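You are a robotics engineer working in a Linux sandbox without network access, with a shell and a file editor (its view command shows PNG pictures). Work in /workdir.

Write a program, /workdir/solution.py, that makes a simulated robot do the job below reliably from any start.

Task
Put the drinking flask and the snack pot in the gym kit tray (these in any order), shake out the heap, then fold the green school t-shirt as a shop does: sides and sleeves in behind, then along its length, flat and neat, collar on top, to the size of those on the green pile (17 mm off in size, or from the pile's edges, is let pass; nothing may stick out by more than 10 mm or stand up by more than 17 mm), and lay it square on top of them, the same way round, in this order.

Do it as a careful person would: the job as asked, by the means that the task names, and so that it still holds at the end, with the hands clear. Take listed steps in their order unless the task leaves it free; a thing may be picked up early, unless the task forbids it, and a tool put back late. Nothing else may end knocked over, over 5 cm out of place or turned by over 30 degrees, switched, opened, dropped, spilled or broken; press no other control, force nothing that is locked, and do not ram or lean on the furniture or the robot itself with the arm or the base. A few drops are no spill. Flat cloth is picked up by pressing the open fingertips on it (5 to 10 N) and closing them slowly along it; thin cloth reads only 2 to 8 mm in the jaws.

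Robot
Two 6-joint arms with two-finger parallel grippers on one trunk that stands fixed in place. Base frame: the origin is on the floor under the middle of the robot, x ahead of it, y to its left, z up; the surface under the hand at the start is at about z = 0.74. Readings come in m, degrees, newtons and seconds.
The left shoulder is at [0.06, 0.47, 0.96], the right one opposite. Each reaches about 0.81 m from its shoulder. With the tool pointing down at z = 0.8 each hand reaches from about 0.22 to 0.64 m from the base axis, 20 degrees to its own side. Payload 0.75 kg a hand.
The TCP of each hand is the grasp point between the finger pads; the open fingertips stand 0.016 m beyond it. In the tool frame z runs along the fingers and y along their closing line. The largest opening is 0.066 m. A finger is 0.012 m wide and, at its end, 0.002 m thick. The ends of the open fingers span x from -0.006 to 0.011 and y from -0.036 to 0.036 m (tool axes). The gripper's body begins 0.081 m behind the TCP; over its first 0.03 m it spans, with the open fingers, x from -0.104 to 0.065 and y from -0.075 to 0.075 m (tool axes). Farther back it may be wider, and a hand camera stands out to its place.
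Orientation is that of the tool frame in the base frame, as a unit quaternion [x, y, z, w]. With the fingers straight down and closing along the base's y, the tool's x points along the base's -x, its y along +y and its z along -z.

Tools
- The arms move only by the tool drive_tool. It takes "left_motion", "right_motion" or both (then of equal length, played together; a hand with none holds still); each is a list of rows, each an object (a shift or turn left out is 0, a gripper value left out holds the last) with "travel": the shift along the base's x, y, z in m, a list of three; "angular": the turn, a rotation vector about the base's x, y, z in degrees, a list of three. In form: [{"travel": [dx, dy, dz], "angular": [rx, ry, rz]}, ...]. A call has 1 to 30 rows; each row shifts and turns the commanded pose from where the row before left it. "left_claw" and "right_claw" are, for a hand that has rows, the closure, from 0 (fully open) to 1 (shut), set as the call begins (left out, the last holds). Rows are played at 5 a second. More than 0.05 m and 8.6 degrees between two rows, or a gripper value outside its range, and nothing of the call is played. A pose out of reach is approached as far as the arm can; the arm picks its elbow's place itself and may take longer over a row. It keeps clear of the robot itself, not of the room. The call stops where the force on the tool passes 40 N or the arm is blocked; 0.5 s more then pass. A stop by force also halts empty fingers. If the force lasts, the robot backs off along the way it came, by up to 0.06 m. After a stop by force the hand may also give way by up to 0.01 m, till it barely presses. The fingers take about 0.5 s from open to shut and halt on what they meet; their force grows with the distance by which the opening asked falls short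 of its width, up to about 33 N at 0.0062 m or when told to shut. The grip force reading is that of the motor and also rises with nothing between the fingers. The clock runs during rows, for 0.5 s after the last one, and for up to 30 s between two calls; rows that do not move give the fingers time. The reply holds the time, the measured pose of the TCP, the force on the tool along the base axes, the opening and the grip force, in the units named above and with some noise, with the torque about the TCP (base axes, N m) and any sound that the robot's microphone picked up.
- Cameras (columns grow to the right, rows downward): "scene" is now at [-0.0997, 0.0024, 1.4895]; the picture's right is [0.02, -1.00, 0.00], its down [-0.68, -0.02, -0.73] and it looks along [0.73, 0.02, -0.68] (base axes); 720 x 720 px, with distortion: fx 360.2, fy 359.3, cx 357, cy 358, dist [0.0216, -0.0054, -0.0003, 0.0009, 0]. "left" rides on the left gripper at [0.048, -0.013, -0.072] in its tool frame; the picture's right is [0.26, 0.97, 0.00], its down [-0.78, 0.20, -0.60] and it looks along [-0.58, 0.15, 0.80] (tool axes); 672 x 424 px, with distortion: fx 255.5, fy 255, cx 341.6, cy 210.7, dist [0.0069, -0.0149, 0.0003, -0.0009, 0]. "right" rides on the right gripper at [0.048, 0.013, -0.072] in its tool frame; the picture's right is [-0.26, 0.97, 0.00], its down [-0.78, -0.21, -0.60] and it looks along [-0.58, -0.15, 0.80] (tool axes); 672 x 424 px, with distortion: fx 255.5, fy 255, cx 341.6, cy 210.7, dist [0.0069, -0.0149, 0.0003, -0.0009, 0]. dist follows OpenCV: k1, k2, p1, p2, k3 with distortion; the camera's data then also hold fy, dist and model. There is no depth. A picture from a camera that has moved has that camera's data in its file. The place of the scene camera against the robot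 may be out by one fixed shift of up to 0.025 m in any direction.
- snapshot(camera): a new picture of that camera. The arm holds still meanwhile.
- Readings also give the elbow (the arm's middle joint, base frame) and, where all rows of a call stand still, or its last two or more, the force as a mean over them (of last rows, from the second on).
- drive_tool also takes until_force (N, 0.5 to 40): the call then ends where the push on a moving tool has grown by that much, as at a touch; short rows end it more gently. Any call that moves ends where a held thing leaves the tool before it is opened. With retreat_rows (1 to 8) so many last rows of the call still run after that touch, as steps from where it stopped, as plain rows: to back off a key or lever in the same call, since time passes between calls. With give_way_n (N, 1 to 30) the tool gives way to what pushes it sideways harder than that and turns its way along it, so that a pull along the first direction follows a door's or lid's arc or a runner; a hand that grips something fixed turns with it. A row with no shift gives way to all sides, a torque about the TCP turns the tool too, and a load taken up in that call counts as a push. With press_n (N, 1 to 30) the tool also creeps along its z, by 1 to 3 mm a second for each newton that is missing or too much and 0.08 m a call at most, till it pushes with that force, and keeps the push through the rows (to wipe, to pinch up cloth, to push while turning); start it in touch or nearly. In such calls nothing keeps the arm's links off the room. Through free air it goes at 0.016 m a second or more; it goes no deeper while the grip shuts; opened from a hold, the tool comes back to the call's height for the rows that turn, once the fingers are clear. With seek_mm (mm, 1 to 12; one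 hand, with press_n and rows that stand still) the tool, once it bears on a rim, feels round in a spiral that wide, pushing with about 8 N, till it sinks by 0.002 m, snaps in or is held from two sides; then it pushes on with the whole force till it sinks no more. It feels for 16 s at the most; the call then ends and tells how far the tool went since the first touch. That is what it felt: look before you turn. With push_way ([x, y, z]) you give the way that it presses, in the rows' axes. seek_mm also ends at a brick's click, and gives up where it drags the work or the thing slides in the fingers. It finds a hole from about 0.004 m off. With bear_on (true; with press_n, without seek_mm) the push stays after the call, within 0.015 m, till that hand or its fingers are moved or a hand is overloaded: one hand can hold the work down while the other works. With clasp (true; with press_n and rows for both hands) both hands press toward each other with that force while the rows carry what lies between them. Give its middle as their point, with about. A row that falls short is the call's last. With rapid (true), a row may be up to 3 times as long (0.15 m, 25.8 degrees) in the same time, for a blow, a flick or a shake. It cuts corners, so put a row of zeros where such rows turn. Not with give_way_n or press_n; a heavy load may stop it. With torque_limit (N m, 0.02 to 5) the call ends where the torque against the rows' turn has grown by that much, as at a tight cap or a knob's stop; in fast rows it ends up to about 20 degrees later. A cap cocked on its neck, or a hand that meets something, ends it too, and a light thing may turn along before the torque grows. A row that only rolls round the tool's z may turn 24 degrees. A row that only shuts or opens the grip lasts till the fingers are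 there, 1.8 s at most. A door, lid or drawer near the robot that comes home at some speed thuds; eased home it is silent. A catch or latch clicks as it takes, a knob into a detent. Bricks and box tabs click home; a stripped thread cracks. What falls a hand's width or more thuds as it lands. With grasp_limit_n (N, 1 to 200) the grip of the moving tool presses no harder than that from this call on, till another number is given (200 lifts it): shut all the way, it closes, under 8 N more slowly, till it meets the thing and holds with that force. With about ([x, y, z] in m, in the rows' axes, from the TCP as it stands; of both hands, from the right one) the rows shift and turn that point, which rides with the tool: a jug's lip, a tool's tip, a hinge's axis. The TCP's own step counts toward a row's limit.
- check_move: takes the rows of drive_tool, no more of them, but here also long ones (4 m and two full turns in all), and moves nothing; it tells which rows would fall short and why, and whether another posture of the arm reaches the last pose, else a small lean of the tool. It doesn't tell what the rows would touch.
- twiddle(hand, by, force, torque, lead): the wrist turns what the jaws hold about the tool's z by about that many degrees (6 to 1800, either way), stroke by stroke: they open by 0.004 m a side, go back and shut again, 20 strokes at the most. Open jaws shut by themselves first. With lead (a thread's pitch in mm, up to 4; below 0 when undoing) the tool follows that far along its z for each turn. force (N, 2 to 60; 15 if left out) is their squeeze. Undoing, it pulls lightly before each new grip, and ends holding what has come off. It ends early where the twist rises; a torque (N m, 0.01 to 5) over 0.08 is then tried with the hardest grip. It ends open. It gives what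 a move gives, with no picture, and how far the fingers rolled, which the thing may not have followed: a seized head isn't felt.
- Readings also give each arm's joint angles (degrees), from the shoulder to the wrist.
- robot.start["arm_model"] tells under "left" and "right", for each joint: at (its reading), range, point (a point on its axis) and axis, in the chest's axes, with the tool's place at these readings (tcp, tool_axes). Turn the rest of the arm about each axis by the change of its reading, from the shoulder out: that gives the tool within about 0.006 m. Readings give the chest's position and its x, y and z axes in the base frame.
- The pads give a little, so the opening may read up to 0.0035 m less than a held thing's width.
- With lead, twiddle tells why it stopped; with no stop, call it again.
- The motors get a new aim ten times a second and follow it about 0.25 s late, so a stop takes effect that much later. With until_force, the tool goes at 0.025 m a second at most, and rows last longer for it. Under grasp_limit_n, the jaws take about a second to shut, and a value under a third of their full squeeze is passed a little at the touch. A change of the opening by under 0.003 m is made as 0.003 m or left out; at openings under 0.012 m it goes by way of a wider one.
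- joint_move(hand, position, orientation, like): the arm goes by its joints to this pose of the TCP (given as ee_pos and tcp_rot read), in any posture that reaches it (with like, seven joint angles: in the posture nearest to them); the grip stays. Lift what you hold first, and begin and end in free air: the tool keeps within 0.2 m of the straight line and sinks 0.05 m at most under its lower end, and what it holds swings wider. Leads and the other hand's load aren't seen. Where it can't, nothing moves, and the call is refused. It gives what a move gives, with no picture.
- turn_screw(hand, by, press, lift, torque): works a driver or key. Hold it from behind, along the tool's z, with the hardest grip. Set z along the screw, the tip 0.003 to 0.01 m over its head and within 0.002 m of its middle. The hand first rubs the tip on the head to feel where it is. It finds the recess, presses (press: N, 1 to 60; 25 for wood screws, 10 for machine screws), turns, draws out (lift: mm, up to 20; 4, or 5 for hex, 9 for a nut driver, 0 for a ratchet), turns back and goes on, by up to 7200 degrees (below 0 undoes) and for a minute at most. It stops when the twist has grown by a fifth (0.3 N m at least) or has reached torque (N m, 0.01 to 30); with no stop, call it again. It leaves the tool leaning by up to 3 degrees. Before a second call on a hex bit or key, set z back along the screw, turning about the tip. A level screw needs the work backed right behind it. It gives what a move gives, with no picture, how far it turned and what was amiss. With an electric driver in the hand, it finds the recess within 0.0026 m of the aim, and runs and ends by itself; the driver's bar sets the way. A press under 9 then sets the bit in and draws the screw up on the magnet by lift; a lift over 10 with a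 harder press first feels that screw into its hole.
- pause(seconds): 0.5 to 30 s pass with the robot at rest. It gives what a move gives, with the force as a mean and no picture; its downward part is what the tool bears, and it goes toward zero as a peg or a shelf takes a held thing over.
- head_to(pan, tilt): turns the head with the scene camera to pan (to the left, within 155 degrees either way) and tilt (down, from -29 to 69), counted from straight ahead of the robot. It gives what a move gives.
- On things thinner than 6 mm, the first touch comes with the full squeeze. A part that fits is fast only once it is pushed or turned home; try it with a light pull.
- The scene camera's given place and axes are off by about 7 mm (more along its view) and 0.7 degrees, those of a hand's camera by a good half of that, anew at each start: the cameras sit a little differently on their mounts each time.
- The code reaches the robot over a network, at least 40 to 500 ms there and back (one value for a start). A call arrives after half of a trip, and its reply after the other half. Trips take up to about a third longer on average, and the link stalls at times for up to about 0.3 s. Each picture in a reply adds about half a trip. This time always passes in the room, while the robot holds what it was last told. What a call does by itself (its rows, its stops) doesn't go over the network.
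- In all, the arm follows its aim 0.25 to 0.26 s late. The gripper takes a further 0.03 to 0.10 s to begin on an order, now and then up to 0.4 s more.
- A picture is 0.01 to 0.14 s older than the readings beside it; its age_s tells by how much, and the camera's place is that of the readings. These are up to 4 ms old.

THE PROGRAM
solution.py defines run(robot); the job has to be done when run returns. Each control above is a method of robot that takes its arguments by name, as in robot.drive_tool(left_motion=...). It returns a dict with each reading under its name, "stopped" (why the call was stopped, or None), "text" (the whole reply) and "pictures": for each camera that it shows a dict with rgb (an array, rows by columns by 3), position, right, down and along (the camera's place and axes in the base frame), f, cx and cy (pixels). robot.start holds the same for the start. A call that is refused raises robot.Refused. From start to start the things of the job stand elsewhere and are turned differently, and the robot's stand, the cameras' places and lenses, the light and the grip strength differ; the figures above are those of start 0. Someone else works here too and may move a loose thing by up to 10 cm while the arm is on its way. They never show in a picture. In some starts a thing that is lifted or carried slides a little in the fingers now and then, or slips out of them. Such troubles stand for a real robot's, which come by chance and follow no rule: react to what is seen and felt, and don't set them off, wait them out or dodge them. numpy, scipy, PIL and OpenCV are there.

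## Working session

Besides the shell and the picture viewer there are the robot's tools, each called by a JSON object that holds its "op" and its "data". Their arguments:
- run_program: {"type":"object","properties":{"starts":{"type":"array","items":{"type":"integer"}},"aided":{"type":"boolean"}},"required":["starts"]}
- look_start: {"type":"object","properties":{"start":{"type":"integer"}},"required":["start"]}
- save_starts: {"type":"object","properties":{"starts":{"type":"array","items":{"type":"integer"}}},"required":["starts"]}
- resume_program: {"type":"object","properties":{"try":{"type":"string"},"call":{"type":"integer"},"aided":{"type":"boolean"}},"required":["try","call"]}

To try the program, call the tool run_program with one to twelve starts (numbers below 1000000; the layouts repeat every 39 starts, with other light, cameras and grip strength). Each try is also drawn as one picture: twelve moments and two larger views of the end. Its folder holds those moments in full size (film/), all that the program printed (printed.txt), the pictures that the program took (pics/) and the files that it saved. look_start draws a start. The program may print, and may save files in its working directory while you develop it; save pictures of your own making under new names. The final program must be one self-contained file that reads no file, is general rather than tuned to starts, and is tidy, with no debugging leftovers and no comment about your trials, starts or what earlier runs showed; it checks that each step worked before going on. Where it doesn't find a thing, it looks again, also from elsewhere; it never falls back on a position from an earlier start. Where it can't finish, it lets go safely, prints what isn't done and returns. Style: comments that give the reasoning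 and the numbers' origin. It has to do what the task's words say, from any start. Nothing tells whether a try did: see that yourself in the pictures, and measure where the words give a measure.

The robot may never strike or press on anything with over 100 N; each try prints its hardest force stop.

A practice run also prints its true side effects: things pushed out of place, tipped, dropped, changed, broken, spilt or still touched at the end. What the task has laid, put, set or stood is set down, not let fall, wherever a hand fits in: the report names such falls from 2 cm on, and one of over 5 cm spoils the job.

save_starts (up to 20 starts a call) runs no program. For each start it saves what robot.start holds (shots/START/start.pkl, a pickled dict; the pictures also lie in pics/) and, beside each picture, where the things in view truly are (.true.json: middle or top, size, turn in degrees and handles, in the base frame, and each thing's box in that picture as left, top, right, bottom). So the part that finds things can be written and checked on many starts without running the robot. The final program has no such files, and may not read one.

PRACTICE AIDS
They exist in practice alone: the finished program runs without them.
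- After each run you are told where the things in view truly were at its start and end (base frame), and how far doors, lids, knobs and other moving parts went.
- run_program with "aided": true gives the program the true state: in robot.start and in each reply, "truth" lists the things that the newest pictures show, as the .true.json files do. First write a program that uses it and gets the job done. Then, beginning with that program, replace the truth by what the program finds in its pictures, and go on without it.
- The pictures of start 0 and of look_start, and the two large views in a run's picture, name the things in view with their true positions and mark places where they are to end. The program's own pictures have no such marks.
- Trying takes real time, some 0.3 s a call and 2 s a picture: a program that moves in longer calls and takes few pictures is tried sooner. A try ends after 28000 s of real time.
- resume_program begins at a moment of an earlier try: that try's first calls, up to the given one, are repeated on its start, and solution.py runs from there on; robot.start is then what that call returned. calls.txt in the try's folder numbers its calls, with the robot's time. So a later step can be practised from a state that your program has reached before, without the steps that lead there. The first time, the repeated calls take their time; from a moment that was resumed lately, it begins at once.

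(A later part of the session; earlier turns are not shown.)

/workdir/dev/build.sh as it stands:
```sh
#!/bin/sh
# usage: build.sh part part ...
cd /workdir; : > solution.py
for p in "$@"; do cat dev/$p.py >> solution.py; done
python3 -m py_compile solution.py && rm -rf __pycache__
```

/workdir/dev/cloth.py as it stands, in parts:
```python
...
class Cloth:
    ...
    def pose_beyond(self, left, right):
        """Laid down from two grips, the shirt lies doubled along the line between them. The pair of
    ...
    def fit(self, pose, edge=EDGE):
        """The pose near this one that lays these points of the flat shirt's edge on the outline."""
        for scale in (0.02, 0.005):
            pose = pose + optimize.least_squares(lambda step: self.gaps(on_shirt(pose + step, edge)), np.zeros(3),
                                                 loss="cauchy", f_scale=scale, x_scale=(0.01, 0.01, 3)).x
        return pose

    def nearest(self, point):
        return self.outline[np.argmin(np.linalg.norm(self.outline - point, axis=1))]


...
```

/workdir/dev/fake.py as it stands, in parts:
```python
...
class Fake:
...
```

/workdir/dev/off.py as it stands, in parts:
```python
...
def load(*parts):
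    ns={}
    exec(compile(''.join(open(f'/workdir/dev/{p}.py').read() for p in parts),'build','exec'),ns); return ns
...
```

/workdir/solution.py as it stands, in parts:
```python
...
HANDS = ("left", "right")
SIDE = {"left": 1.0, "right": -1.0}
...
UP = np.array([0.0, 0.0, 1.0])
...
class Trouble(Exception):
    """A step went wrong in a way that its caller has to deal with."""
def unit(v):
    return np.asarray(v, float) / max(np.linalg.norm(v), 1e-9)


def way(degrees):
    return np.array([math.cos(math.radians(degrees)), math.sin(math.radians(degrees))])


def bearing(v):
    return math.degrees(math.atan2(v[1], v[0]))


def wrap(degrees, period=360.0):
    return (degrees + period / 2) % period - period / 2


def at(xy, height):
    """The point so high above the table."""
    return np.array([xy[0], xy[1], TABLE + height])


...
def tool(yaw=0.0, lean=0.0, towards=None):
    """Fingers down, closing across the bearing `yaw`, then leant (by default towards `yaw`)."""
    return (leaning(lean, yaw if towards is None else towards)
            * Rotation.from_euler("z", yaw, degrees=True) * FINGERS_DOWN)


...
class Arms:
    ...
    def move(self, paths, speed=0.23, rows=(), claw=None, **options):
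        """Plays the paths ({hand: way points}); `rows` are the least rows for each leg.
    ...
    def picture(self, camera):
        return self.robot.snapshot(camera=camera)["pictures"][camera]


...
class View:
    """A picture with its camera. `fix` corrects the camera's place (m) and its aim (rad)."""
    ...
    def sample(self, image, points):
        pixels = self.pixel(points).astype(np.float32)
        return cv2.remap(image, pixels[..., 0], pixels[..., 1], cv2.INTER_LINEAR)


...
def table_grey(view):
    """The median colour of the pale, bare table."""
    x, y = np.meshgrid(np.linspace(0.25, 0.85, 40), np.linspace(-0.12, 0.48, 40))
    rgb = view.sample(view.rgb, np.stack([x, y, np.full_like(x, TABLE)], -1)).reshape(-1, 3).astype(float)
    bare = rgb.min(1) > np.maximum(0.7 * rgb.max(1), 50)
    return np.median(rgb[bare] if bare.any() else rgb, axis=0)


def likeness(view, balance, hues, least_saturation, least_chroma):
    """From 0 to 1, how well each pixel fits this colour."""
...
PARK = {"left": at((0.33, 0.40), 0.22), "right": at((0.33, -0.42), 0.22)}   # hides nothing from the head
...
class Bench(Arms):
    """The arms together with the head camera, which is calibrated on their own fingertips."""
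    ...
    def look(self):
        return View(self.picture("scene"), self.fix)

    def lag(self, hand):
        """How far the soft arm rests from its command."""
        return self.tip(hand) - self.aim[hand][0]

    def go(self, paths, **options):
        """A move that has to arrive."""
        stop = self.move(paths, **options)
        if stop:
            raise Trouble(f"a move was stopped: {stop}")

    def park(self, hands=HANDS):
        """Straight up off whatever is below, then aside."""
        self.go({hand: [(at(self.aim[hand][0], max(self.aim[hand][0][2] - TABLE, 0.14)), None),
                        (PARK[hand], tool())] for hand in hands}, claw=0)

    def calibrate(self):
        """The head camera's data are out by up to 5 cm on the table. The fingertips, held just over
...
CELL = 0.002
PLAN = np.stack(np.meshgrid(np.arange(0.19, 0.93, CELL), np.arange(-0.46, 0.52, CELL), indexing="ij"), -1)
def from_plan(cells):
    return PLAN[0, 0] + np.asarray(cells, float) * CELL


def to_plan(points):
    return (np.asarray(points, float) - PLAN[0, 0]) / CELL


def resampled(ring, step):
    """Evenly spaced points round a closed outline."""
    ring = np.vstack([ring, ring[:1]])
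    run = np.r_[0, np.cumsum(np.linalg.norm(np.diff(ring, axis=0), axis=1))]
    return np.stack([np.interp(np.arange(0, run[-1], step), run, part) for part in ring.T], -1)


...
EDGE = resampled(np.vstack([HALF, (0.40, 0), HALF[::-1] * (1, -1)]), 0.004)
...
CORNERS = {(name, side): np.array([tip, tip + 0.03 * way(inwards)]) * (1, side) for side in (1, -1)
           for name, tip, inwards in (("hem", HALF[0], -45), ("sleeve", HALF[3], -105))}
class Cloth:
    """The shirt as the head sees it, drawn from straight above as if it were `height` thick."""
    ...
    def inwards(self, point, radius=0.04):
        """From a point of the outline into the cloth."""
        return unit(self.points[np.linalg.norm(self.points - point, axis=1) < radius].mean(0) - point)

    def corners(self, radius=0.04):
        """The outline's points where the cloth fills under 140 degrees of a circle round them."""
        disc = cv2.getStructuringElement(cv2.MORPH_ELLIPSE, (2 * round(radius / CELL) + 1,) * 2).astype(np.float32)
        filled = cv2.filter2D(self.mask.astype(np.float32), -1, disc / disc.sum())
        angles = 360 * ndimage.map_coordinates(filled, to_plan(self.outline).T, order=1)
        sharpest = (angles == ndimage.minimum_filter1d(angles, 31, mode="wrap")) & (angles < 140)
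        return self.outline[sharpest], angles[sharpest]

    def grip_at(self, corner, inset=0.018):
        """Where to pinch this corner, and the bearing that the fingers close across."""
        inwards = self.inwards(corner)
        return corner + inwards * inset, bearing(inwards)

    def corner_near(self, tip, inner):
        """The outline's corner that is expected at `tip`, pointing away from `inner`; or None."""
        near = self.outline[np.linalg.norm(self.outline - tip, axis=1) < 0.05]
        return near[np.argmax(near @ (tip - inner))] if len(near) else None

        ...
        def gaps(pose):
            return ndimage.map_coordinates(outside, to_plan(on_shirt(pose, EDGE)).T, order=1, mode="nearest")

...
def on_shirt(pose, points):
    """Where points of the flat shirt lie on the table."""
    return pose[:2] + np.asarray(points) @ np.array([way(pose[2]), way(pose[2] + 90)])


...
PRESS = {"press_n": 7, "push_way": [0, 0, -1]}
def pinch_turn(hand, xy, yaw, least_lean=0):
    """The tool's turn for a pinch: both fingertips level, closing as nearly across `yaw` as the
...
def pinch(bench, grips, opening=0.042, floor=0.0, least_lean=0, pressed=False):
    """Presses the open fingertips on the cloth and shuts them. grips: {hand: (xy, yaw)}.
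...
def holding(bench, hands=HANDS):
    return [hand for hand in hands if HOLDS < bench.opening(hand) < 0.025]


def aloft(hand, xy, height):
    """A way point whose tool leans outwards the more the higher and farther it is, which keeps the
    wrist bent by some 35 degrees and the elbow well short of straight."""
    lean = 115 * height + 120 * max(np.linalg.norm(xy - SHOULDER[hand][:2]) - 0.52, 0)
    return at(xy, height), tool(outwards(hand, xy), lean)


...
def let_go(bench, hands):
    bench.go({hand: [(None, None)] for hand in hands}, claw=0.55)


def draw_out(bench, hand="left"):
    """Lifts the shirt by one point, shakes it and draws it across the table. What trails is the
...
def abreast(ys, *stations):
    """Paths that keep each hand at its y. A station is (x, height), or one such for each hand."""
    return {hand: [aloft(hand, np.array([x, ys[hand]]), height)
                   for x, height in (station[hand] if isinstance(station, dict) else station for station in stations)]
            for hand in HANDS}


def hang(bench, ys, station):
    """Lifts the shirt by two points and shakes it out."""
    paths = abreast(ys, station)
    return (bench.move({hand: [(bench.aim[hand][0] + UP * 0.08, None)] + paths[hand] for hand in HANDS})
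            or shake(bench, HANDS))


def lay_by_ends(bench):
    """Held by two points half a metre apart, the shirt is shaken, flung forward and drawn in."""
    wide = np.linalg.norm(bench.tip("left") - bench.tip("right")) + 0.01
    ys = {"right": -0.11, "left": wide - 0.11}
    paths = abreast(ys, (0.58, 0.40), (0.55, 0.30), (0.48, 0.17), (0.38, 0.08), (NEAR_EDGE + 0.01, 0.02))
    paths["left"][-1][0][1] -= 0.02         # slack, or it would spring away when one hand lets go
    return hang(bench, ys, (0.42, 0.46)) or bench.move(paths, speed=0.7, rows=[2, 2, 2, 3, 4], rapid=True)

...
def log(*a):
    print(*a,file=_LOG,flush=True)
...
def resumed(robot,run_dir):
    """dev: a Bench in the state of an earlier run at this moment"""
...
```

```bash
cd /workdir; ls runs; cat /tmp/t/dry.py; cat dev/fake.py; cat /tmp/t/tv.py; cat dev/lg.sh; cat dev/sheet.py; tail -40 runs/015_start43/log.txt | cut -c1-260; cat runs/015_start43/calls.txt | cut -c1-140 | sed -n 40,70p
```

```text
003_start0
004_start0
004_start1
004_start3
005_start0
005_start1
005_start10
005_start11
005_start16
005_start3
005_start4
005_start5
005_start6
005_start7
005_start8
005_start9
006_start0
006_start11
006_start2
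006_start4
006_start5
006_start8
007_start12
007_start13
007_start14
007_start15
007_start17
007_start18
007_start19
007_start20
007_start21
007_start22
007_start33
007_start35
008_start39
008_start40
008_start42
008_start43
008_start51
008_start53
008_start58
008_start74
009_start40
010_start39
011_start0
012_start39
012_start40
012_start42
012_start43
012_start58
012_start74
013_start40
014_start40
015_start40
015_start43
import sys; sys.path[:0]=['/workdir/dev','/workdir']; sys.dont_write_bytecode=True
import solution,fake,cam,pickle
from solution import *
def cal(s): s.balance=table_grey(s.look()); s.hand_balance=table_grey(View(s.picture('right')))
solution.Bench.calibrate=cal
F=fake.Fake(); b=Bench(F); b.calibrate(); b.park()
def synth(poly):
    c=Cloth.__new__(Cloth); m=np.zeros(PLAN.shape[:2],np.uint8); cv2.fillPoly(m,[np.round(to_plan(poly))[:,::-1].astype(np.int32)],1)
    c.mask=m>0; c.points=PLAN[c.mask]; c.middle=c.points.mean(0)
    o=max(cv2.findContours(m,cv2.RETR_EXTERNAL,cv2.CHAIN_APPROX_NONE)[0],key=len); c.outline=resampled(from_plan(o[:,0,::-1]),CELL); return c
for mid,py in ((-0.02,-0.33),(0.035,-0.30)):
    ys={h:mid+SIDE[h]*.14 for h in HANDS}; wide=.285
    pinch(b,{'left':((.535,.275),-45),'right':((.55,-.005),45)}); hang(b,ys,(.45,.54))
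    spots={'left':np.array([0.265+wide,0.0]),'right':np.array([0.265,0.0])}
    b.go({h:[aloft(h,spots[h]+(0.02,0.26 if h=='left' else 0.21),0.25),aloft(h,spots[h]+(0,0.08),0.08),aloft(h,spots[h],0.015)] for h in HANDS})
    b.go({h:[(b.aim[h][0]+UP*0.07,None),aloft(h,np.array([0.38,0.25*SIDE[h]]),0.14)] for h in HANDS})
    pinch(b,{'right':((.55,0),45),'left':((.27,0),135)}); hang(b,ys,(.45,.54)); lay_by_hem(b,ys); clear(b)
    P=np.array([.254,mid,1.]); c=synth(on_shirt(P,EDGE)); pose,g=c.flat_pose(); print(pose,abs(g).max())
    fold_side(b,c,pose,-1); fold_side(b,c,pose,1)
    fold_length(b,synth(on_shirt(P,[(0,.09),(.42,.09),(.42,-.09),(0,-.09)])),1.)
    carry(b,synth(on_shirt(P,[(.2,.09),(.42,.09),(.42,-.09),(.2,-.09)])),1.,np.array([.375,py,3]))
"""kinematic stand-in, to catch refusals and reach errors before spending simulator time"""
import numpy as np, pickle
from scipy.spatial.transform import Rotation as Ro
class Fake:
    class Refused(Exception): pass
    def __init__(s,start=0,pic=None):
        s.start=pickle.load(open(f'/workdir/shots/{start}/start.pkl','rb')); s.r=dict(s.start); s.pic=pic; s.n=0
    def _r(s): s.r=dict(s.r); s.r['text']=''; s.n+=1; return s.r
    def head_to(s,**k): return s._r()
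    def pause(s,**k): return s._r()
    def snapshot(s,camera): return dict(pictures={camera:s.pic or s.start['pictures'][camera]})
    def drive_tool(s,**k):
        f=3 if k.get('rapid') else 1; s.r=dict(s.r)
        for h in ('left','right'):
            if h+'_motion' not in k: continue
            m=k[h+'_motion']; assert 1<=len(m)<=30
            p=np.array(s.r[h+'_ee_pos']); R=Ro.from_quat(s.r[h+'_tcp_rot'])
            for row in m:
                assert np.linalg.norm(row['travel'])<=0.05*f and np.linalg.norm(row['angular'])<=8.6*f,row
                p=p+row['travel']; R=Ro.from_rotvec(row['angular'],degrees=True)*R
            s.r[h+'_ee_pos']=list(p); s.r[h+'_tcp_rot']=list(R.as_quat())
            if h+'_claw' in k: s.r[h+'_width']=max(0.066*(1-k[h+'_claw']),0.003)
        s.r['clock']+=len(m)*0.2+0.8
        return s._r()
"""tv.py RUN START n1,n2,.. [cols] [x0 x1 y0 y1 px h] : top views with truth marks"""
import sys; sys.path.insert(0,'/workdir/dev')
from off import *
ns=load('motion','camera')
d=rundir(sys.argv[1],sys.argv[2]); fix=cal(d)[0]; P=pickle.load(open(d+'/pics.pkl','rb'))
S=[p for p in P if 'scene' in p['file']]
a=[float(x) for x in sys.argv[5:]] or [.19,.72,-.3,.34,.0012,.005]
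ims=[];L=[]
for n in sys.argv[3].split(','):
    p=S[int(n)] if n[0]=='-' else [p for p in S if int(p['file'][:3])==int(n)][0]
    v=ns['View'](picture(f"{d}/pics/{p['file']}"),fix)
    im,dr,to=plan(ns,v,x=a[:2],y=a[2:4],px=a[4],h=a[5])
    for t in p['truth'] or []:
        if t['name']=='green school t-shirt':
            for k,c in enumerate(t['own_corners']+[t['neck']]):
                u,w=to(c); dr.ellipse((u-2,w-2,u+2,w+2),outline=(255,255,255)); dr.text((u+4,w),'HHSSN'[k]+'%d'%round((c[2]-.74)*1000),fill=(255,255,255))
            L.append('%s top %.3f open %.2f'%(p['file'][:3],t['top_z'],t['lies_open'])); break
    else: L.append(p['file'][:3])
    ims.append(im)
mont(ims,int(sys.argv[4]) if len(sys.argv)>4 else 2,'/tmp/p.png',L)
#!/bin/sh
# lg.sh run start from to
sed -n "/$3/,/$4/p" /workdir/runs/$1_start$2/log.txt | grep -v "^  pic" | sed 's/^\[ *[0-9]*|/[/; s/  */ /g; s/\[ /[/g; s/ \]/]/g; s/0\././g' | cut -c1-${5:-130}
"""sheet.py RUN start[,start..] fromRegex [cols] : montage of the scene pictures logged after the regex"""
import sys,re; sys.path.insert(0,'/workdir/dev')
from off import *
run=sys.argv[1]; ims=[];L=[]; cols=int(sys.argv[4]) if len(sys.argv)>4 else 5
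for s in sys.argv[2].split(','):
    d=rundir(run,s); t=open(d+'/log.txt').read(); m=re.search(sys.argv[3],t); t=t[m.start():] if m else ''
    fs=re.findall(r'pic (\d+_scene.png)',t)
    for f in fs:
        ims.append(Image.open(d+'/pics/'+f).crop((110,190,590,505)).resize((320,210),Image.LANCZOS)); L.append(f'{s} {f[:3]}')
    while len(ims)%cols: ims.append(Image.new('RGB',(320,210))); L.append('')
mont(ims,cols,'/tmp/o.png',L)
[ 502|112.5] pinch        L [0.513 0.22  0.741] e=[-2 -2 -4] l=1 F=[-7  3 12] w=36.2 R [ 0.51  -0.059  0.742] e=[ 0 -1 -6] l=6 F=[-10  -9  10] w=36.0
[ 532|118.2] pinch        L [0.515 0.22  0.741] e=[ 0 -2 -4] l=1 F=[-2  0 11] w=2.9 R [ 0.508 -0.053  0.742] e=[-3  5 -6] l=7 F=[2 3 9] w=2.9
hem span 0.2769847431402955
[ 554|121.4] hang         L [0.455 0.16  1.266] e=[  5  -5 -14] l=60 F=[ 2 -1 -3] w=2.4 R [ 0.456 -0.106  1.264] e=[  6   6 -16] l=61 F=[ 3  2 -2] w=2.9
[ 565|123.7] shake        L [0.45  0.161 1.274] e=[ 0 -4 -6] l=62 F=[-6  4 -8] w=2.4 R [ 0.452 -0.109  1.279] e=[ 2  4 -1] l=63 F=[ -6  -6 -10] w=2.9
  pic 085_scene.png [[0.454, 0.164, 1.278], [0.451, -0.114, 1.279], [0.466, -0.132, 0.931], [0.47, 0.178, 0.955]] [0.462, 0.038, 0.879] open 0.13 top 1.304
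sun cells 0
SWAP
[ 591|128.5] unfold       L [0.541 0.001 0.751] e=[-6  1 -4] l=23 F=[-11  12   5] w=2.4 R [0.271 0.001 0.761] e=[1 1 6] l=3 F=[0 1 2] w=2.9
[ 599|130.4] let_go       L [0.541 0.    0.754] e=[-5  0 -1] l=23 F=[-6  5  2] w=29.3 R [ 0.27  -0.003  0.759] e=[ 0 -3  4] l=2 F=[-1 -3  3] w=30.0
[ 608|133.0] unfold       L [0.379 0.249 0.876] e=[-1 -1 -4] l=15 F=[ 7 -5 -2] w=29.3 R [ 0.378 -0.252  0.878] e=[-2 -2 -2] l=15 F=[ 8  5 -2] w=30.0
  pic 090_scene.png [[0.555, -0.002, 0.746], [0.271, -0.038, 0.741], [0.328, 0.028, 0.742], [0.509, 0.252, 0.748]] [0.457, 0.118, 0.742] open 0.5 top 0.795
[ 613|136.7] pinch        R [ 0.539 -0.013  0.77 ] e=[-1 -3  0] l=22 F=[2 1 3] w=36.0 L [ 0.271 -0.032  0.774] e=[-1 -1  4] l=1 F=[ 1 -1  5] w=36.5
[ 617|137.9] pinch        R [ 0.536 -0.011  0.746] e=[-3 -5 -2] l=21 F=[-12 -11   4] w=35.8 L [ 0.272 -0.03   0.748] e=[-2  0  3] l=1 F=[ 0 -1  4] w=36.5
[ 624|139.6] pinch        R [ 0.54  -0.007  0.744] e=[ 0 -1 -4] l=23 F=[-10 -10  11] w=36.0 L [ 0.272 -0.031  0.741] e=[-1 -1 -3] l=1 F=[-4  7 12] w=36.5
[ 630|140.6] pinch        R [ 0.537 -0.002  0.745] e=[-3  4 -3] l=23 F=[-11 -11   8] w=2.4 L [ 0.277 -0.029  0.741] e=[ 3  0 -4] l=1 F=[-2  5 10] w=2.9
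hem span 0.26580213239377287
[ 649|144.0] hang         L [0.453 0.149 1.266] e=[  3 -10 -14] l=60 F=[ 2 -2 -3] w=2.9 R [ 0.453 -0.096  1.266] e=[  3  11 -14] l=62 F=[ 1  3 -5] w=2.4
[ 660|146.3] shake        L [0.448 0.152 1.277] e=[-2 -7 -3] l=62 F=[-6  3 -9] w=2.9 R [ 0.448 -0.1    1.277] e=[-2  7 -3] l=63 F=[-7 -5 -9] w=2.4
  pic 098_scene.png [[0.461, -0.104, 1.289], [0.45, 0.151, 1.285], [0.427, 0.155, 0.933], [0.488, -0.092, 0.981]] [0.445, -0.005, 0.89] open 0.11 top 1.307
sun cells 453
[ 673|148.5] lay_by_hem   L [0.678 0.15  1.211] e=[-2 -9 -9] l=75 F=[-13   6  -6] w=2.9 R [ 0.679 -0.098  1.212] e=[-1  8 -8] l=79 F=[-12  -6  -5] w=2.4
[ 693|151.5] lay_by_hem   L [0.267 0.156 0.759] e=[-1 -3  7] l=3 F=[ 1 -3  4] w=2.9 R [ 0.268 -0.104  0.759] e=[0 3 7] l=2 F=[2 1 3] w=2.4
  pic 101_scene.png [[0.28, -0.102, 0.76], [0.269, 0.151, 0.758], [0.541, 0.172, 0.741], [0.573, -0.112, 0.743]] [0.639, 0.025, 0.746] open 0.74 top 0.801
[ 705|153.2] clear        L [0.267 0.156 0.758] e=[-1 -3  6] l=3 F=[-1  3  0] w=40.1 R [ 0.268 -0.105  0.758] e=[0 2 6] l=2 F=[0 0 3] w=39.4
[ 714|155.7] clear        L [0.355 0.358 0.907] e=[-5 -2 -3] l=2 F=[ 1  0 -6] w=40.1 R [ 0.355 -0.359  0.908] e=[-5  1 -2] l=1 F=[ 2  1 -6] w=39.4
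  pic 104_scene.png [[0.283, -0.117, 0.763], [0.255, 0.111, 0.763], [0.539, 0.173, 0.741], [0.573, -0.113, 0.743]] [0.638, 0.026, 0.746] open 0.77 top 0.801
FLAT [0.219 0.03  4.777] bad 0.55 0.103
Traceback (most recent call last):
  File "solution.py", line 884, in run
    try: f(robot)
         ~^^^^^^^
  File "solution.py", line 1054, in run
    unfold(b,pile); folds(b,pile)
                    ~~~~~^^^^^^^^
  File "solution.py", line 1040, in folds
    if np.mean(np.abs(gaps)>0.02)>0.3: raise Trouble('not flat')
                                       ^^^^^^^^^^^^^^^^^^^^^^^^^
<run_path>.Trouble: not flat

40 50.4 s drive_tool
41 56.0 s drive_tool
42 59.5 s drive_tool
43 61.8 s drive_tool
44 66.5 s drive_tool
45 66.6 s snapshot
46 70.6 s drive_tool
47 71.9 s drive_tool
48 73.5 s drive_tool
49 79.1 s drive_tool
50 82.0 s drive_tool
51 84.3 s drive_tool
52 87.5 s drive_tool
53 87.6 s snapshot
54 89.7 s drive_tool
55 92.5 s drive_tool
56 93.5 s drive_tool
57 95.2 s drive_tool
58 96.2 s drive_tool
59 99.2 s drive_tool
60 101.4 s drive_tool
61 104.6 s drive_tool
62 104.7 s snapshot
63 106.9 s drive_tool
64 109.7 s drive_tool
65 110.9 s drive_tool
66 112.5 s drive_tool
67 118.2 s drive_tool
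68 121.4 s drive_tool
69 123.7 s drive_tool
70 123.8 s snapshot
```

View /workdir/start0/pics/000_scene.png

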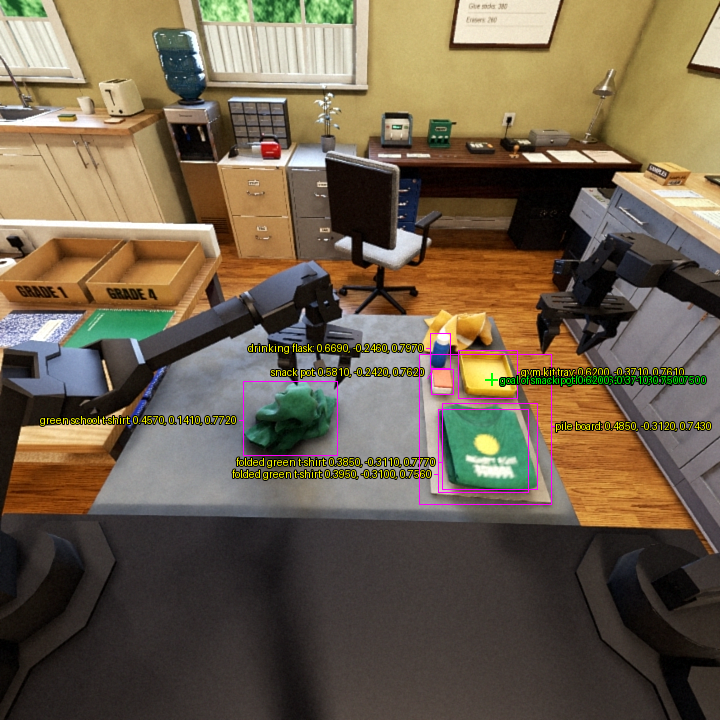

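```bash
cd /workdir; grep -n "pic\|ENDS\|found\|NEXT\|PILE" runs/015_start43/log.txt | cut -c1-220 | sed -n 10,40p; python3 /tmp/t/tv.py 015 43 -6,-7,-1 3 0.19 0.8 -0.3 0.45 0.0015 0.005
```

```text
35:  pic 027_right.png
41:  pic 033_scene.png [[0.384, 0.155, 0.741], [0.456, 0.163, 0.741], [0.512, 0.061, 0.741], [0.408, 0.236, 0.741]] [0.547, 0.137, 0.745] open 0.2 top 0.851
47:  pic 039_scene.png [[0.384, 0.155, 0.741], [0.456, 0.163, 0.741], [0.512, 0.061, 0.741], [0.408, 0.236, 0.741]] [0.547, 0.137, 0.745] open 0.2 top 0.851
51:  pic 040_scene.png [[0.384, 0.155, 0.741], [0.456, 0.163, 0.741], [0.512, 0.061, 0.741], [0.408, 0.236, 0.741]] [0.547, 0.137, 0.745] open 0.2 top 0.851
53:PILE [ 0.36781892 -0.30775731  4.81548283]
54:  pic 041_scene.png [[0.384, 0.155, 0.741], [0.456, 0.163, 0.741], [0.512, 0.061, 0.741], [0.408, 0.236, 0.741]] [0.547, 0.137, 0.745] open 0.2 top 0.851
63:  pic 052_scene.png [[0.372, 0.188, 0.741], [0.426, -0.052, 0.742], [0.464, 0.026, 0.741], [0.331, 0.418, 0.763]] [0.397, 0.242, 0.742] open 0.42 top 0.783
72:ENDS None
73:  pic 063_scene.png [[0.437, 0.082, 0.742], [0.254, -0.122, 0.772], [0.575, -0.005, 0.753], [0.272, 0.335, 0.758]] [0.497, 0.242, 0.746] open 0.67 top 0.778
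74:found 0.0034 {('sleeve', 1): [0.269, 0.393], ('hem', -1): [0.268, -0.128], ('sleeve', -1): [0.57, -0.011]}
75:NEXT sleeve {'right': array([ 0.5699809 , -0.01111715])}
84:ENDS None
85:  pic 075_scene.png [[0.529, 0.236, 0.748], [0.525, -0.074, 0.744], [0.281, -0.1, 0.769], [0.271, 0.316, 0.759]] [0.353, 0.081, 0.767] open 0.64 top 0.785
86:found 0.0024 {('hem', 1): [0.525, 0.231], ('sleeve', 1): [0.283, 0.351], ('hem', -1): [0.521, -0.07], ('sleeve', -1): [0.304, -0.147]}
87:NEXT hem {'left': array([0.52526426, 0.23142781]), 'right': array([ 0.52074866, -0.06968602])}
96:  pic 085_scene.png [[0.454, 0.164, 1.278], [0.451, -0.114, 1.279], [0.466, -0.132, 0.931], [0.47, 0.178, 0.955]] [0.462, 0.038, 0.879] open 0.13 top 1.304
102:  pic 090_scene.png [[0.555, -0.002, 0.746], [0.271, -0.038, 0.741], [0.328, 0.028, 0.742], [0.509, 0.252, 0.748]] [0.457, 0.118, 0.742] open 0.5 top 0.795
110:  pic 098_scene.png [[0.461, -0.104, 1.289], [0.45, 0.151, 1.285], [0.427, 0.155, 0.933], [0.488, -0.092, 0.981]] [0.445, -0.005, 0.89] open 0.11 top 1.307
114:  pic 101_scene.png [[0.28, -0.102, 0.76], [0.269, 0.151, 0.758], [0.541, 0.172, 0.741], [0.573, -0.112, 0.743]] [0.639, 0.025, 0.746] open 0.74 top 0.801
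117:  pic 104_scene.png [[0.283, -0.117, 0.763], [0.255, 0.111, 0.763], [0.539, 0.173, 0.741], [0.573, -0.113, 0.743]] [0.638, 0.026, 0.746] open 0.77 top 0.801
```

View /tmp/p.png

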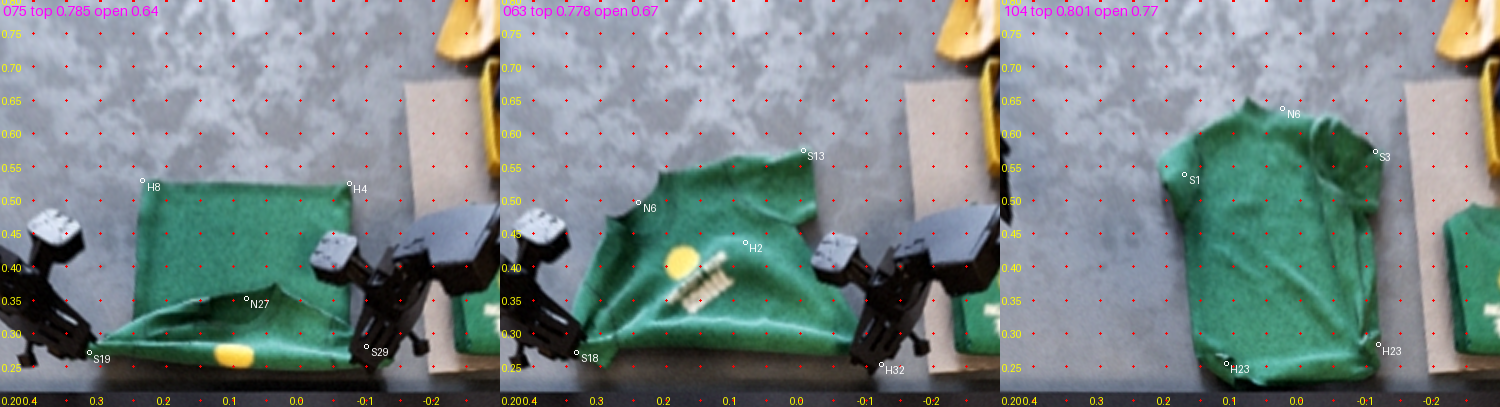

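```bash
cd /workdir/dev; cat > e11.py <<'EOF'

PACKET_WIDE, PACKET_LONG = 0.182, 0.220
TOP_EDGE = np.array([[0.352, 0.195], [0.352 - 0.027, 0.195 - 0.0135]])
def other(hand): return "left" if hand=="right" else "right"
def xy(b,h): return b.tip(h)[:2]

def print_faces_robot(bench):
    view=bench.look()
    left, right = bench.tip("left"), bench.tip("right")
    share, drop = np.meshgrid(np.linspace(0.2, 0.8, 50), np.linspace(0.0, 0.25, 70))
    sheet = right + (left - right) * share[..., None] - UP * drop[..., None]
    yellow = view.sample(likeness(view, bench.balance, (35, 85), 0.3, 20), sheet) > 0.5
    log('sun cells', yellow.sum())
    return yellow.sum() > 25

def must(b,grips,opening=0.036,**k):
    """grips: hand: (edge point, inward unit, yaw)"""
    for attempt in range(3):
        got=pinch(b,{h:(p+d*(0.016+0.006*attempt),yaw) for h,(p,d,yaw) in grips.items()},opening=opening+0.005*attempt,pressed=attempt>0,**k)
        grips={h:p for h,p in grips.items() if h not in got}
        if not grips: return
        log('MISSED',list(grips))
    raise Trouble('missed')

def plain(c,p):
    d=c.inwards(p); return p,d,bearing(d)

def clear(b,hands=HANDS,opening=0.036):
    let_go(b,hands,opening)
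    b.go({h:[(b.aim[h][0]+UP*0.07,None),aloft(h,np.array([0.33,0.34*SIDE[h]+0.02]),0.15)] for h in hands})

def to_diagonal(b,see):
    c=see(0.012)
    C,A=c.corners(0.03); C=np.array([p for p in C if c.inwards(p)[0]>-0.6 and pinch_turn('left',*c.grip_at(p))])
    if not len(C): C=c.outline[[np.argmax(c.outline[:,1])]]
    tip=C[np.argmax(np.linalg.norm(C-c.middle,axis=1))]
    for k in range(2):
        log('ONE',np.round(tip,3))
        must(b,{'left':plain(c,tip)},0.042); draw_out(b)
        c=see(); here=xy(b,'left')
        tip=c.outline[np.argmax(np.linalg.norm(c.outline-here,axis=1))]; L=np.linalg.norm(tip-here); log('strip',round(L,3))
        if L>0.39 and holding(b,['left']): break
        if k==1: raise Trouble('strip')
        let_go(b,['left'])
    must(b,{'right':plain(c,tip)},0.042)
    for k in range(4):
        stop=lay_by_ends(b); log('ENDS',stop)
        if stop or len(holding(b))<2: raise Trouble('lost')
        c=see(); pose,misfit=c.pose_beyond(xy(b,'left'),xy(b,'right')); log('found',round(misfit,4),np.round(pose,3))
        if misfit<0.009 and abs(wrap(pose[2]))<60: return pose
        if misfit<0.009 and abs(wrap(pose[2]))>150:
            h='left'; p=c.corner_near(*on_shirt(pose,CORNERS['hem',-1]))
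        else:
            p=c.outline[np.argmax(c.outline[:,0])]; h=min(HANDS,key=lambda h:np.linalg.norm(p-xy(b,h)))
        let_go(b,[h]); must(b,{h:plain(c,p)},0.042)
    raise Trouble('no diagonal')

def by_top_edge(b,see,pose,pile):
    clear(b); c=see(); grips={}
    for h in HANDS:
        p,inner=on_shirt(pose,TOP_EDGE*(1,SIDE[h])); q=c.nearest(p); log('T',h,np.round(p,3),np.round(q,3))
        grips[h]=(q,unit(inner-p),pose[2]-35*SIDE[h])
    must(b,grips)
    wide=np.linalg.norm(xy(b,'left')-xy(b,'right'))+0.015; log('span',wide)
    mid=pile[1]+0.345
    ys={h:mid+SIDE[h]*wide/2 for h in HANDS}
    stop=hang(b,ys,(0.45,0.44))
    if stop or len(holding(b))<2: raise Trouble('lost')
    if print_faces_robot(b):
        b.go(abreast(ys,(0.66,0.42)))
        b.go(abreast(ys,(0.63,0.33),(0.48,0.16),(0.36,0.06),(0.29,0.012)),speed=0.4,rapid=True,rows=[2,4,3,3])
        return np.array([0.63,mid,180.])
    ys={h:0.01+SIDE[h]*wide/2 for h in HANDS}
    b.go(abreast(ys,(0.24,0.41)))
    b.go(abreast(ys,(0.26,0.33),(0.41,0.16),(0.53,0.06),(0.60,0.012)),speed=0.4,rapid=True,rows=[2,4,3,3])
    return np.array([0.26,0.01,0.])

def arc(start,across,reach,short=0.012,end=0.012,top=0.75):
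    run=2*reach-short
    return [(at(start+across*run*s,k*reach+up),None) for s,k,up in ((.12,.6*top,.02),(.5,top,.02),(.85,.5*top,end),(1,0,end))]

def fold_sleeves(b,see,pose):
    for h in ('right','left'):
        out=way(pose[2]+90); out*=np.sign(out[1])*SIDE[h]
        start=xy(b,h); d=(start-pose[:2])@out-PACKET_WIDE/2; log('SLEEVE',h,round(d,3))
        b.go({h:arc(start,-out,d)},speed=0.15); b.picture(h)
        clear(b,[h]); see()

def fold_hem_sides(b,see,pose):
    c=see(); grips={}; outs={}
    for h in HANDS:
        side=np.sign(way(pose[2]+90)[1])*SIDE[h]; outs[h]=way(pose[2]+90)*side
        tip,inner=on_shirt(pose,CORNERS['hem',side]); p=c.corner_near(tip,inner); log('HEM',h,np.round(tip,3),p)
        grips[h]=(p,unit(inner-tip),bearing(inner-tip)+90)
    must(b,grips,least_lean=24)
    b.go({h:arc(xy(b,h),-outs[h],(xy(b,h)-pose[:2])@outs[h]-PACKET_WIDE/2) for h in HANDS},speed=0.12); see()
    clear(b)

def extent(cloth,yaw):
    uv=cloth.points@np.array([way(yaw),way(yaw+90)]).T
    return np.percentile(uv,0.3,axis=0),np.percentile(uv,99.7,axis=0),uv

def fold_length(b,see,yaw):
    cloth=see(); lo,hi,uv=extent(cloth,yaw); A=np.array([way(yaw),way(yaw+90)])
    band=uv[uv[:,0]<lo[0]+0.06]; vl,vh=np.percentile(band[:,1],(1,99)); u0=np.percentile(band[:,0],6)-0.003
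    log('STRIP',np.round(lo,3),np.round(hi,3),'hem',round(u0,3),round(vl,3),round(vh,3))
    grips={}
    for v,s in ((vl,1),(vh,-1)):
        h='right' if s*A[1,1]>0 else 'left'; d=unit((1,s))@A
        grips[h]=(np.array([u0,v])@A+d*0.006,d,bearing(d)+90)
    must(b,grips,opening=0.044,least_lean=20)
    crease=hi[0]-PACKET_LONG; paths={}
    for h in HANDS:
        start=xy(b,h); paths[h]=arc(start,A[0],crease-start@A[0],0.015,0.022,0.8)
        paths[h][-1]=(paths[h][-1][0],tool(-70*SIDE[h],20))
    b.go(paths,speed=0.18); b.look()
    clear(b)

def carry(b,see,yaw,pile):
    cloth=see(0.012); lo,hi,uv=extent(cloth,yaw); A=np.array([way(yaw),way(yaw+90)]); h='right'
    band=uv[uv[:,0]<lo[0]+0.06]; v=np.percentile(band[:,1],(1,99)).mean()
    log('PACKET',np.round(lo,3),np.round(hi,3),np.round(hi-lo,3))
    spot=np.array([lo[0]+0.012,v])@A; g=wrap(yaw,180)+90; turn=tool(g,15)
    b.go({h:[(at(spot,0.1),turn),(at(spot,0.04),None)]},claw=1-0.054/0.066); b.picture(h)
    b.move({h:[(at(spot,0.018)-b.lag(h),None)]},speed=0.06)
    b.move({h:[(None,None)]},rows=[5],**PRESS); b.picture(h)
    b.move({h:[(None,None)]},claw=1); b.picture(h); b.look()
    if not holding(b,[h]): raise Trouble('missed crease')
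    b.aim[h]=(np.r_[b.aim[h][0][:2],b.tip(h)[2]-0.008],b.aim[h][1])
    b.go({h:[(at(spot+A[0]*0.03,0.08),None),(at(spot+A[0]*0.10,0.22),tool(g)),(at(spot+A[0]*0.08,0.32),None)]},speed=0.15); b.look()
    def P(a,up): return at(pile[:2]+way(pile[2])*a,0.048+up)
    e=pile[2]+(90 if abs(wrap(yaw))>90 else -90)
    b.go({h:[((b.aim[h][0]+P(0.125,0.27))/2,tool((g+e)/2)),(P(0.125,0.27),tool(e))]}); b.look()
    b.go({h:[(P(0.12,0.2),None),(P(0.09,0.16),None),(P(0.02,0.09),None)]},speed=0.12); b.look()
    b.go({h:[(P(-0.04,0.04),None),(P(-0.085,0.014),tool(e,15,pile[2]))]},speed=0.1); b.look()
    let_go(b,[h],0.05); b.picture(h)
    b.go({h:[(b.aim[h][0]+(-0.02,0,0.08),None),(at((0.3,-0.05),0.25),tool())]}); b.go({h:[(PARK[h]+(0,-0.15,0.05),None)]}); b.look()

def folds(b,see,pose,pile):
    c=see(); pose=c.fit(pose,EDGE[EDGE[:,0]<0.22]); gaps=c.gaps(on_shirt(pose,EDGE)); log('FLAT',np.round(pose,3),'bad',np.mean(np.abs(gaps)>0.012).round(2),np.abs(gaps).max().round(3))
    pickle.dump(pose,open('pose.pkl','wb'))
    if np.mean(np.abs(gaps[EDGE[:,0]<0.22])>0.02)>0.3: raise Trouble('not flat')
    fold_sleeves(b,see,pose); fold_hem_sides(b,see,pose); fold_length(b,see,pose[2]); carry(b,see,pose[2],pile)

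@guarded
def run(robot):
    b=resumed(robot,'015_start43'); pile=pickle.load(open('/workdir/runs/015_start43/pile.pkl','rb')); pickle.dump(pile,open('pile.pkl','wb'))
    def see(h=0.005): return Cloth(b.look(),b.balance,pile,h)
    c=see(); pose,misfit=c.pose_beyond(xy(b,'left'),xy(b,'right')); log('found',round(misfit,4),np.round(pose,3))
    pose=by_top_edge(b,see,pose,pile)
    folds(b,see,pose,pile)
EOF
./build.sh motion camera things bench stow cloth handle debug e11
cat > /tmp/t/dry.py <<'EOF'
import sys; sys.path[:0]=['/workdir/dev','/workdir']; sys.dont_write_bytecode=True
import solution,fake,cam,pickle
from solution import *
solution._LOG=open('/tmp/t/dry.log','w')
def cal(s): s.balance=table_grey(s.look()); s.hand_balance=table_grey(View(s.picture('right')))
solution.Bench.calibrate=cal
F=fake.Fake(); b=Bench(F); b.calibrate(); b.park()
def synth(poly):
    c=Cloth.__new__(Cloth); m=np.zeros(PLAN.shape[:2],np.uint8); cv2.fillPoly(m,[np.round(to_plan(poly))[:,::-1].astype(np.int32)],1)
    c.mask=m>0; c.points=PLAN[c.mask]; c.middle=c.points.mean(0); c.area=c.mask.sum()*CELL**2
    c.outside=(ndimage.distance_transform_edt(~c.mask)-ndimage.distance_transform_edt(c.mask))*CELL
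    o=max(cv2.findContours(m,cv2.RETR_EXTERNAL,cv2.CHAIN_APPROX_NONE)[0],key=len); c.outline=resampled(from_plan(o[:,0,::-1]),CELL); return c
def S(poly): return lambda h=0: synth(poly)
EOF
cat > /tmp/t/d11.py <<'EOF'
exec(open('/tmp/t/dry.py').read())
for faces in (True,False):
  for py in (-0.33,-0.30):
    solution.print_faces_robot=lambda b:faces
    pile=np.array([.375,py,3]); P=np.array([.165,.0,36.]) if faces else np.array([.165,.24,-36.])
    P=by_top_edge(b,S(on_shirt(P,EDGE)),P,pile); print(P)
    see=S(on_shirt(P,EDGE)); fold_sleeves(b,see,P); fold_hem_sides(b,see,P)
    fold_length(b,S(on_shirt(P,[(0,.09),(.42,.09),(.42,-.09),(0,-.09)])),P[2])
    carry(b,S(on_shirt(P,[(.2,.09),(.42,.09),(.42,-.09),(.2,-.09)])),P[2],pile)
EOF
cd /tmp/t; python3 d11.py; tail -5 dry.log | cut -c1-200
```

```text
[6.3e-01 1.5e-02 1.8e+02]
[6.3e-01 4.5e-02 1.8e+02]
[0.26 0.01 0.  ]
[0.26 0.01 0.  ]
[   2|375.0] let_go       R [ 0.29  -0.304  0.81 ] e=[0 0 8] l=15 F=[0 0 0] w=50.0 
  pic ?
[   2|378.4] carry        R [ 0.3   -0.05   0.998] e=[0 0 8] l=0 F=[0 0 0] w=50.0 
[   2|381.6] carry        R [ 0.33  -0.57   1.018] e=[0 0 8] l=0 F=[0 0 0] w=50.0 
  pic ?
```

{"op": "resume_program", "data": {"try": "015_start43", "call": 53, "aided": true}}

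```text
start 43: the program ran to its end; ended at 109 s after 10 calls; force stops 0; side effects: gym tee is still touched; picture: runs/016_start43/film.png
truly, at the start (base frame, m): drinking flask middle [0.646, -0.21, 0.797], turned -85.0 degrees; gym tray top [0.614, -0.34, 0.75], turned -85.0 degrees; snack pot middle [0.558, -0.217, 0.762], turned -85.0 degrees; green school t-shirt middle [0.463, 0.159, 0.772], its own corners (two of the hem, then the upper outer ends) [[0.384, 0.155, 0.741], [0.456, 0.163, 0.741], [0.512, 0.061, 0.741], [0.408, 0.236, 0.741]], the middle of its top edge [0.547, 0.137, 0.745], 20% lying open; folded green t-shirt middle [0.373, -0.312, 0.777], turned -84.0 degrees; folded green t-shirt middle [0.385, -0.304, 0.756], turned -87.0 degrees; pile board middle [0.473, -0.299, 0.743], turned -85.0 degrees; gym kit tray middle [0.614, -0.34, 0.761], turned -85.0 degrees
truly, at the end (base frame, m): drinking flask middle [0.648, -0.31, 0.801], turned -85.0 degrees; gym tray top [0.614, -0.34, 0.75], turned -85.0 degrees; snack pot middle [0.598, -0.351, 0.766], turned -85.0 degrees; green school t-shirt middle [0.437, 0.177, 0.947], its own corners (two of the hem, then the upper outer ends) [[0.408, 0.177, 0.848], [0.414, 0.232, 0.752], [0.466, 0.09, 0.787], [0.427, 0.24, 1.139]], the middle of its top edge [0.505, 0.201, 1.008], 14% lying open; folded green t-shirt middle [0.373, -0.312, 0.777], turned -84.0 degrees
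ERR Trouble('lost')
```

```bash
cd /workdir; cut -c1-250 runs/016_start43/log.txt; python3 /tmp/t/tv.py 016 43 -2,-1 2 0.19 0.8 -0.3 0.45 0.0012 0.005; ls runs/016_start43/film; cat runs/016_start43/calls.txt | tail -14
```

```text
resume at 87.6 ['arm_model', 'chest axes', 'chest position', 'clock']
  pic 068_scene.png [[0.437, 0.082, 0.742], [0.254, -0.122, 0.771], [0.575, -0.005, 0.753], [0.272, 0.335, 0.758]] [0.497, 0.243, 0.746] open 0.67 top 0.778
found 0.0037 [ 1.7200e-01 -1.4000e-02  3.8273e+01]
[ 352| 89.5] let_go       L [0.259 0.336 0.766] e=[-1 -1  6] l=3 F=[-1  0  1] w=36.5 R [ 0.261 -0.111  0.765] e=[ 1 -1  5] l=3 F=[1 0 3] w=36.2
[ 356| 91.5] clear        L [0.323 0.361 0.888] e=[-7  1 -2] l=16 F=[ 1  0 -5] w=36.5 R [ 0.329 -0.32   0.89 ] e=[-1  0  0] l=17 F=[ 7  5 -1] w=36.2
  pic 071_scene.png [[0.437, 0.083, 0.742], [0.249, -0.125, 0.742], [0.575, -0.005, 0.753], [0.272, 0.345, 0.749]] [0.499, 0.243, 0.742] open 0.7 top 0.77
T left [0.328 0.357] [0.325 0.349]
T right [0.569 0.051] [0.563 0.052]
[ 362| 95.0] pinch        L [0.318 0.334 0.776] e=[-1  0  6] l=1 F=[ 1 -1  3] w=36.5 R [0.545 0.044 0.765] e=[-3 -5 -5] l=39 F=[-12 -11   4] w=36.2
[ 367| 96.2] pinch        L [0.318 0.335 0.748] e=[-1  0  5] l=1 F=[0 1 4] w=36.5 R [0.547 0.049 0.748] e=[-3 -4 -5] l=39 F=[-11 -11   5] w=36.2
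[ 375| 97.8] pinch        L [0.319 0.334 0.741] e=[ 0 -1 -1] l=1 F=[-4  2 22] w=36.5 R [0.551 0.052 0.748] e=[ 0 -1 -5] l=40 F=[-9 -8 10] w=36.2
[ 409|103.5] pinch        L [0.32  0.33  0.741] e=[ 2 -5 -1] l=2 F=[-2 -1 18] w=7.9 R [0.551 0.053 0.747] e=[ 1  0 -6] l=41 F=[-9 -8  9] w=1.4
span 0.37550449535557184
[ 448|106.5] hang         L [0.446 0.223 1.175] e=[-4 -2 -5] l=50 F=[-6  3 -5] w=3.4 R [ 0.451 -0.144  1.169] e=[  1   6 -11] l=49 F=[ 1  2 -5] w=1.4
[ 467|109.1] shake        L [0.448 0.224 1.177] e=[0 0 0] l=50 F=[1 0 1] w=3.4 R [ 0.45  -0.146  1.179] e=[0 0 0] l=50 F=[1 3 3] w=0.0 stopped in row 8 (right hand): the held thing left the tool; the commanded pose is now the measured one
Traceback (most recent call last):
  File "solution.py", line 884, in run
    try: f(robot)
         ~^^^^^^^
  File "solution.py", line 1054, in run
    pose=by_top_edge(b,see,pose,pile)
  File "solution.py", line 972, in by_top_edge
    if stop or len(holding(b))<2: raise Trouble('lost')
                                  ^^^^^^^^^^^^^^^^^^^^^
<run_path>.Trouble: lost

00_0s.png
01_13s.png
02_25s.png
03_31s.png
04_41s.png
05_56s.png
06_71s.png
07_84s.png
08_88s.png
09_92s.png
10_103s.png
11_109s.png
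50 82.0 s drive_tool
51 84.3 s drive_tool
52 87.5 s drive_tool
53 87.6 s snapshot
54 87.8 s snapshot
55 89.5 s drive_tool
56 91.5 s drive_tool
57 91.6 s snapshot
58 95.0 s drive_tool
59 96.2 s drive_tool
60 97.8 s drive_tool
61 103.5 s drive_tool
62 106.5 s drive_tool
63 109.1 s drive_tool
```

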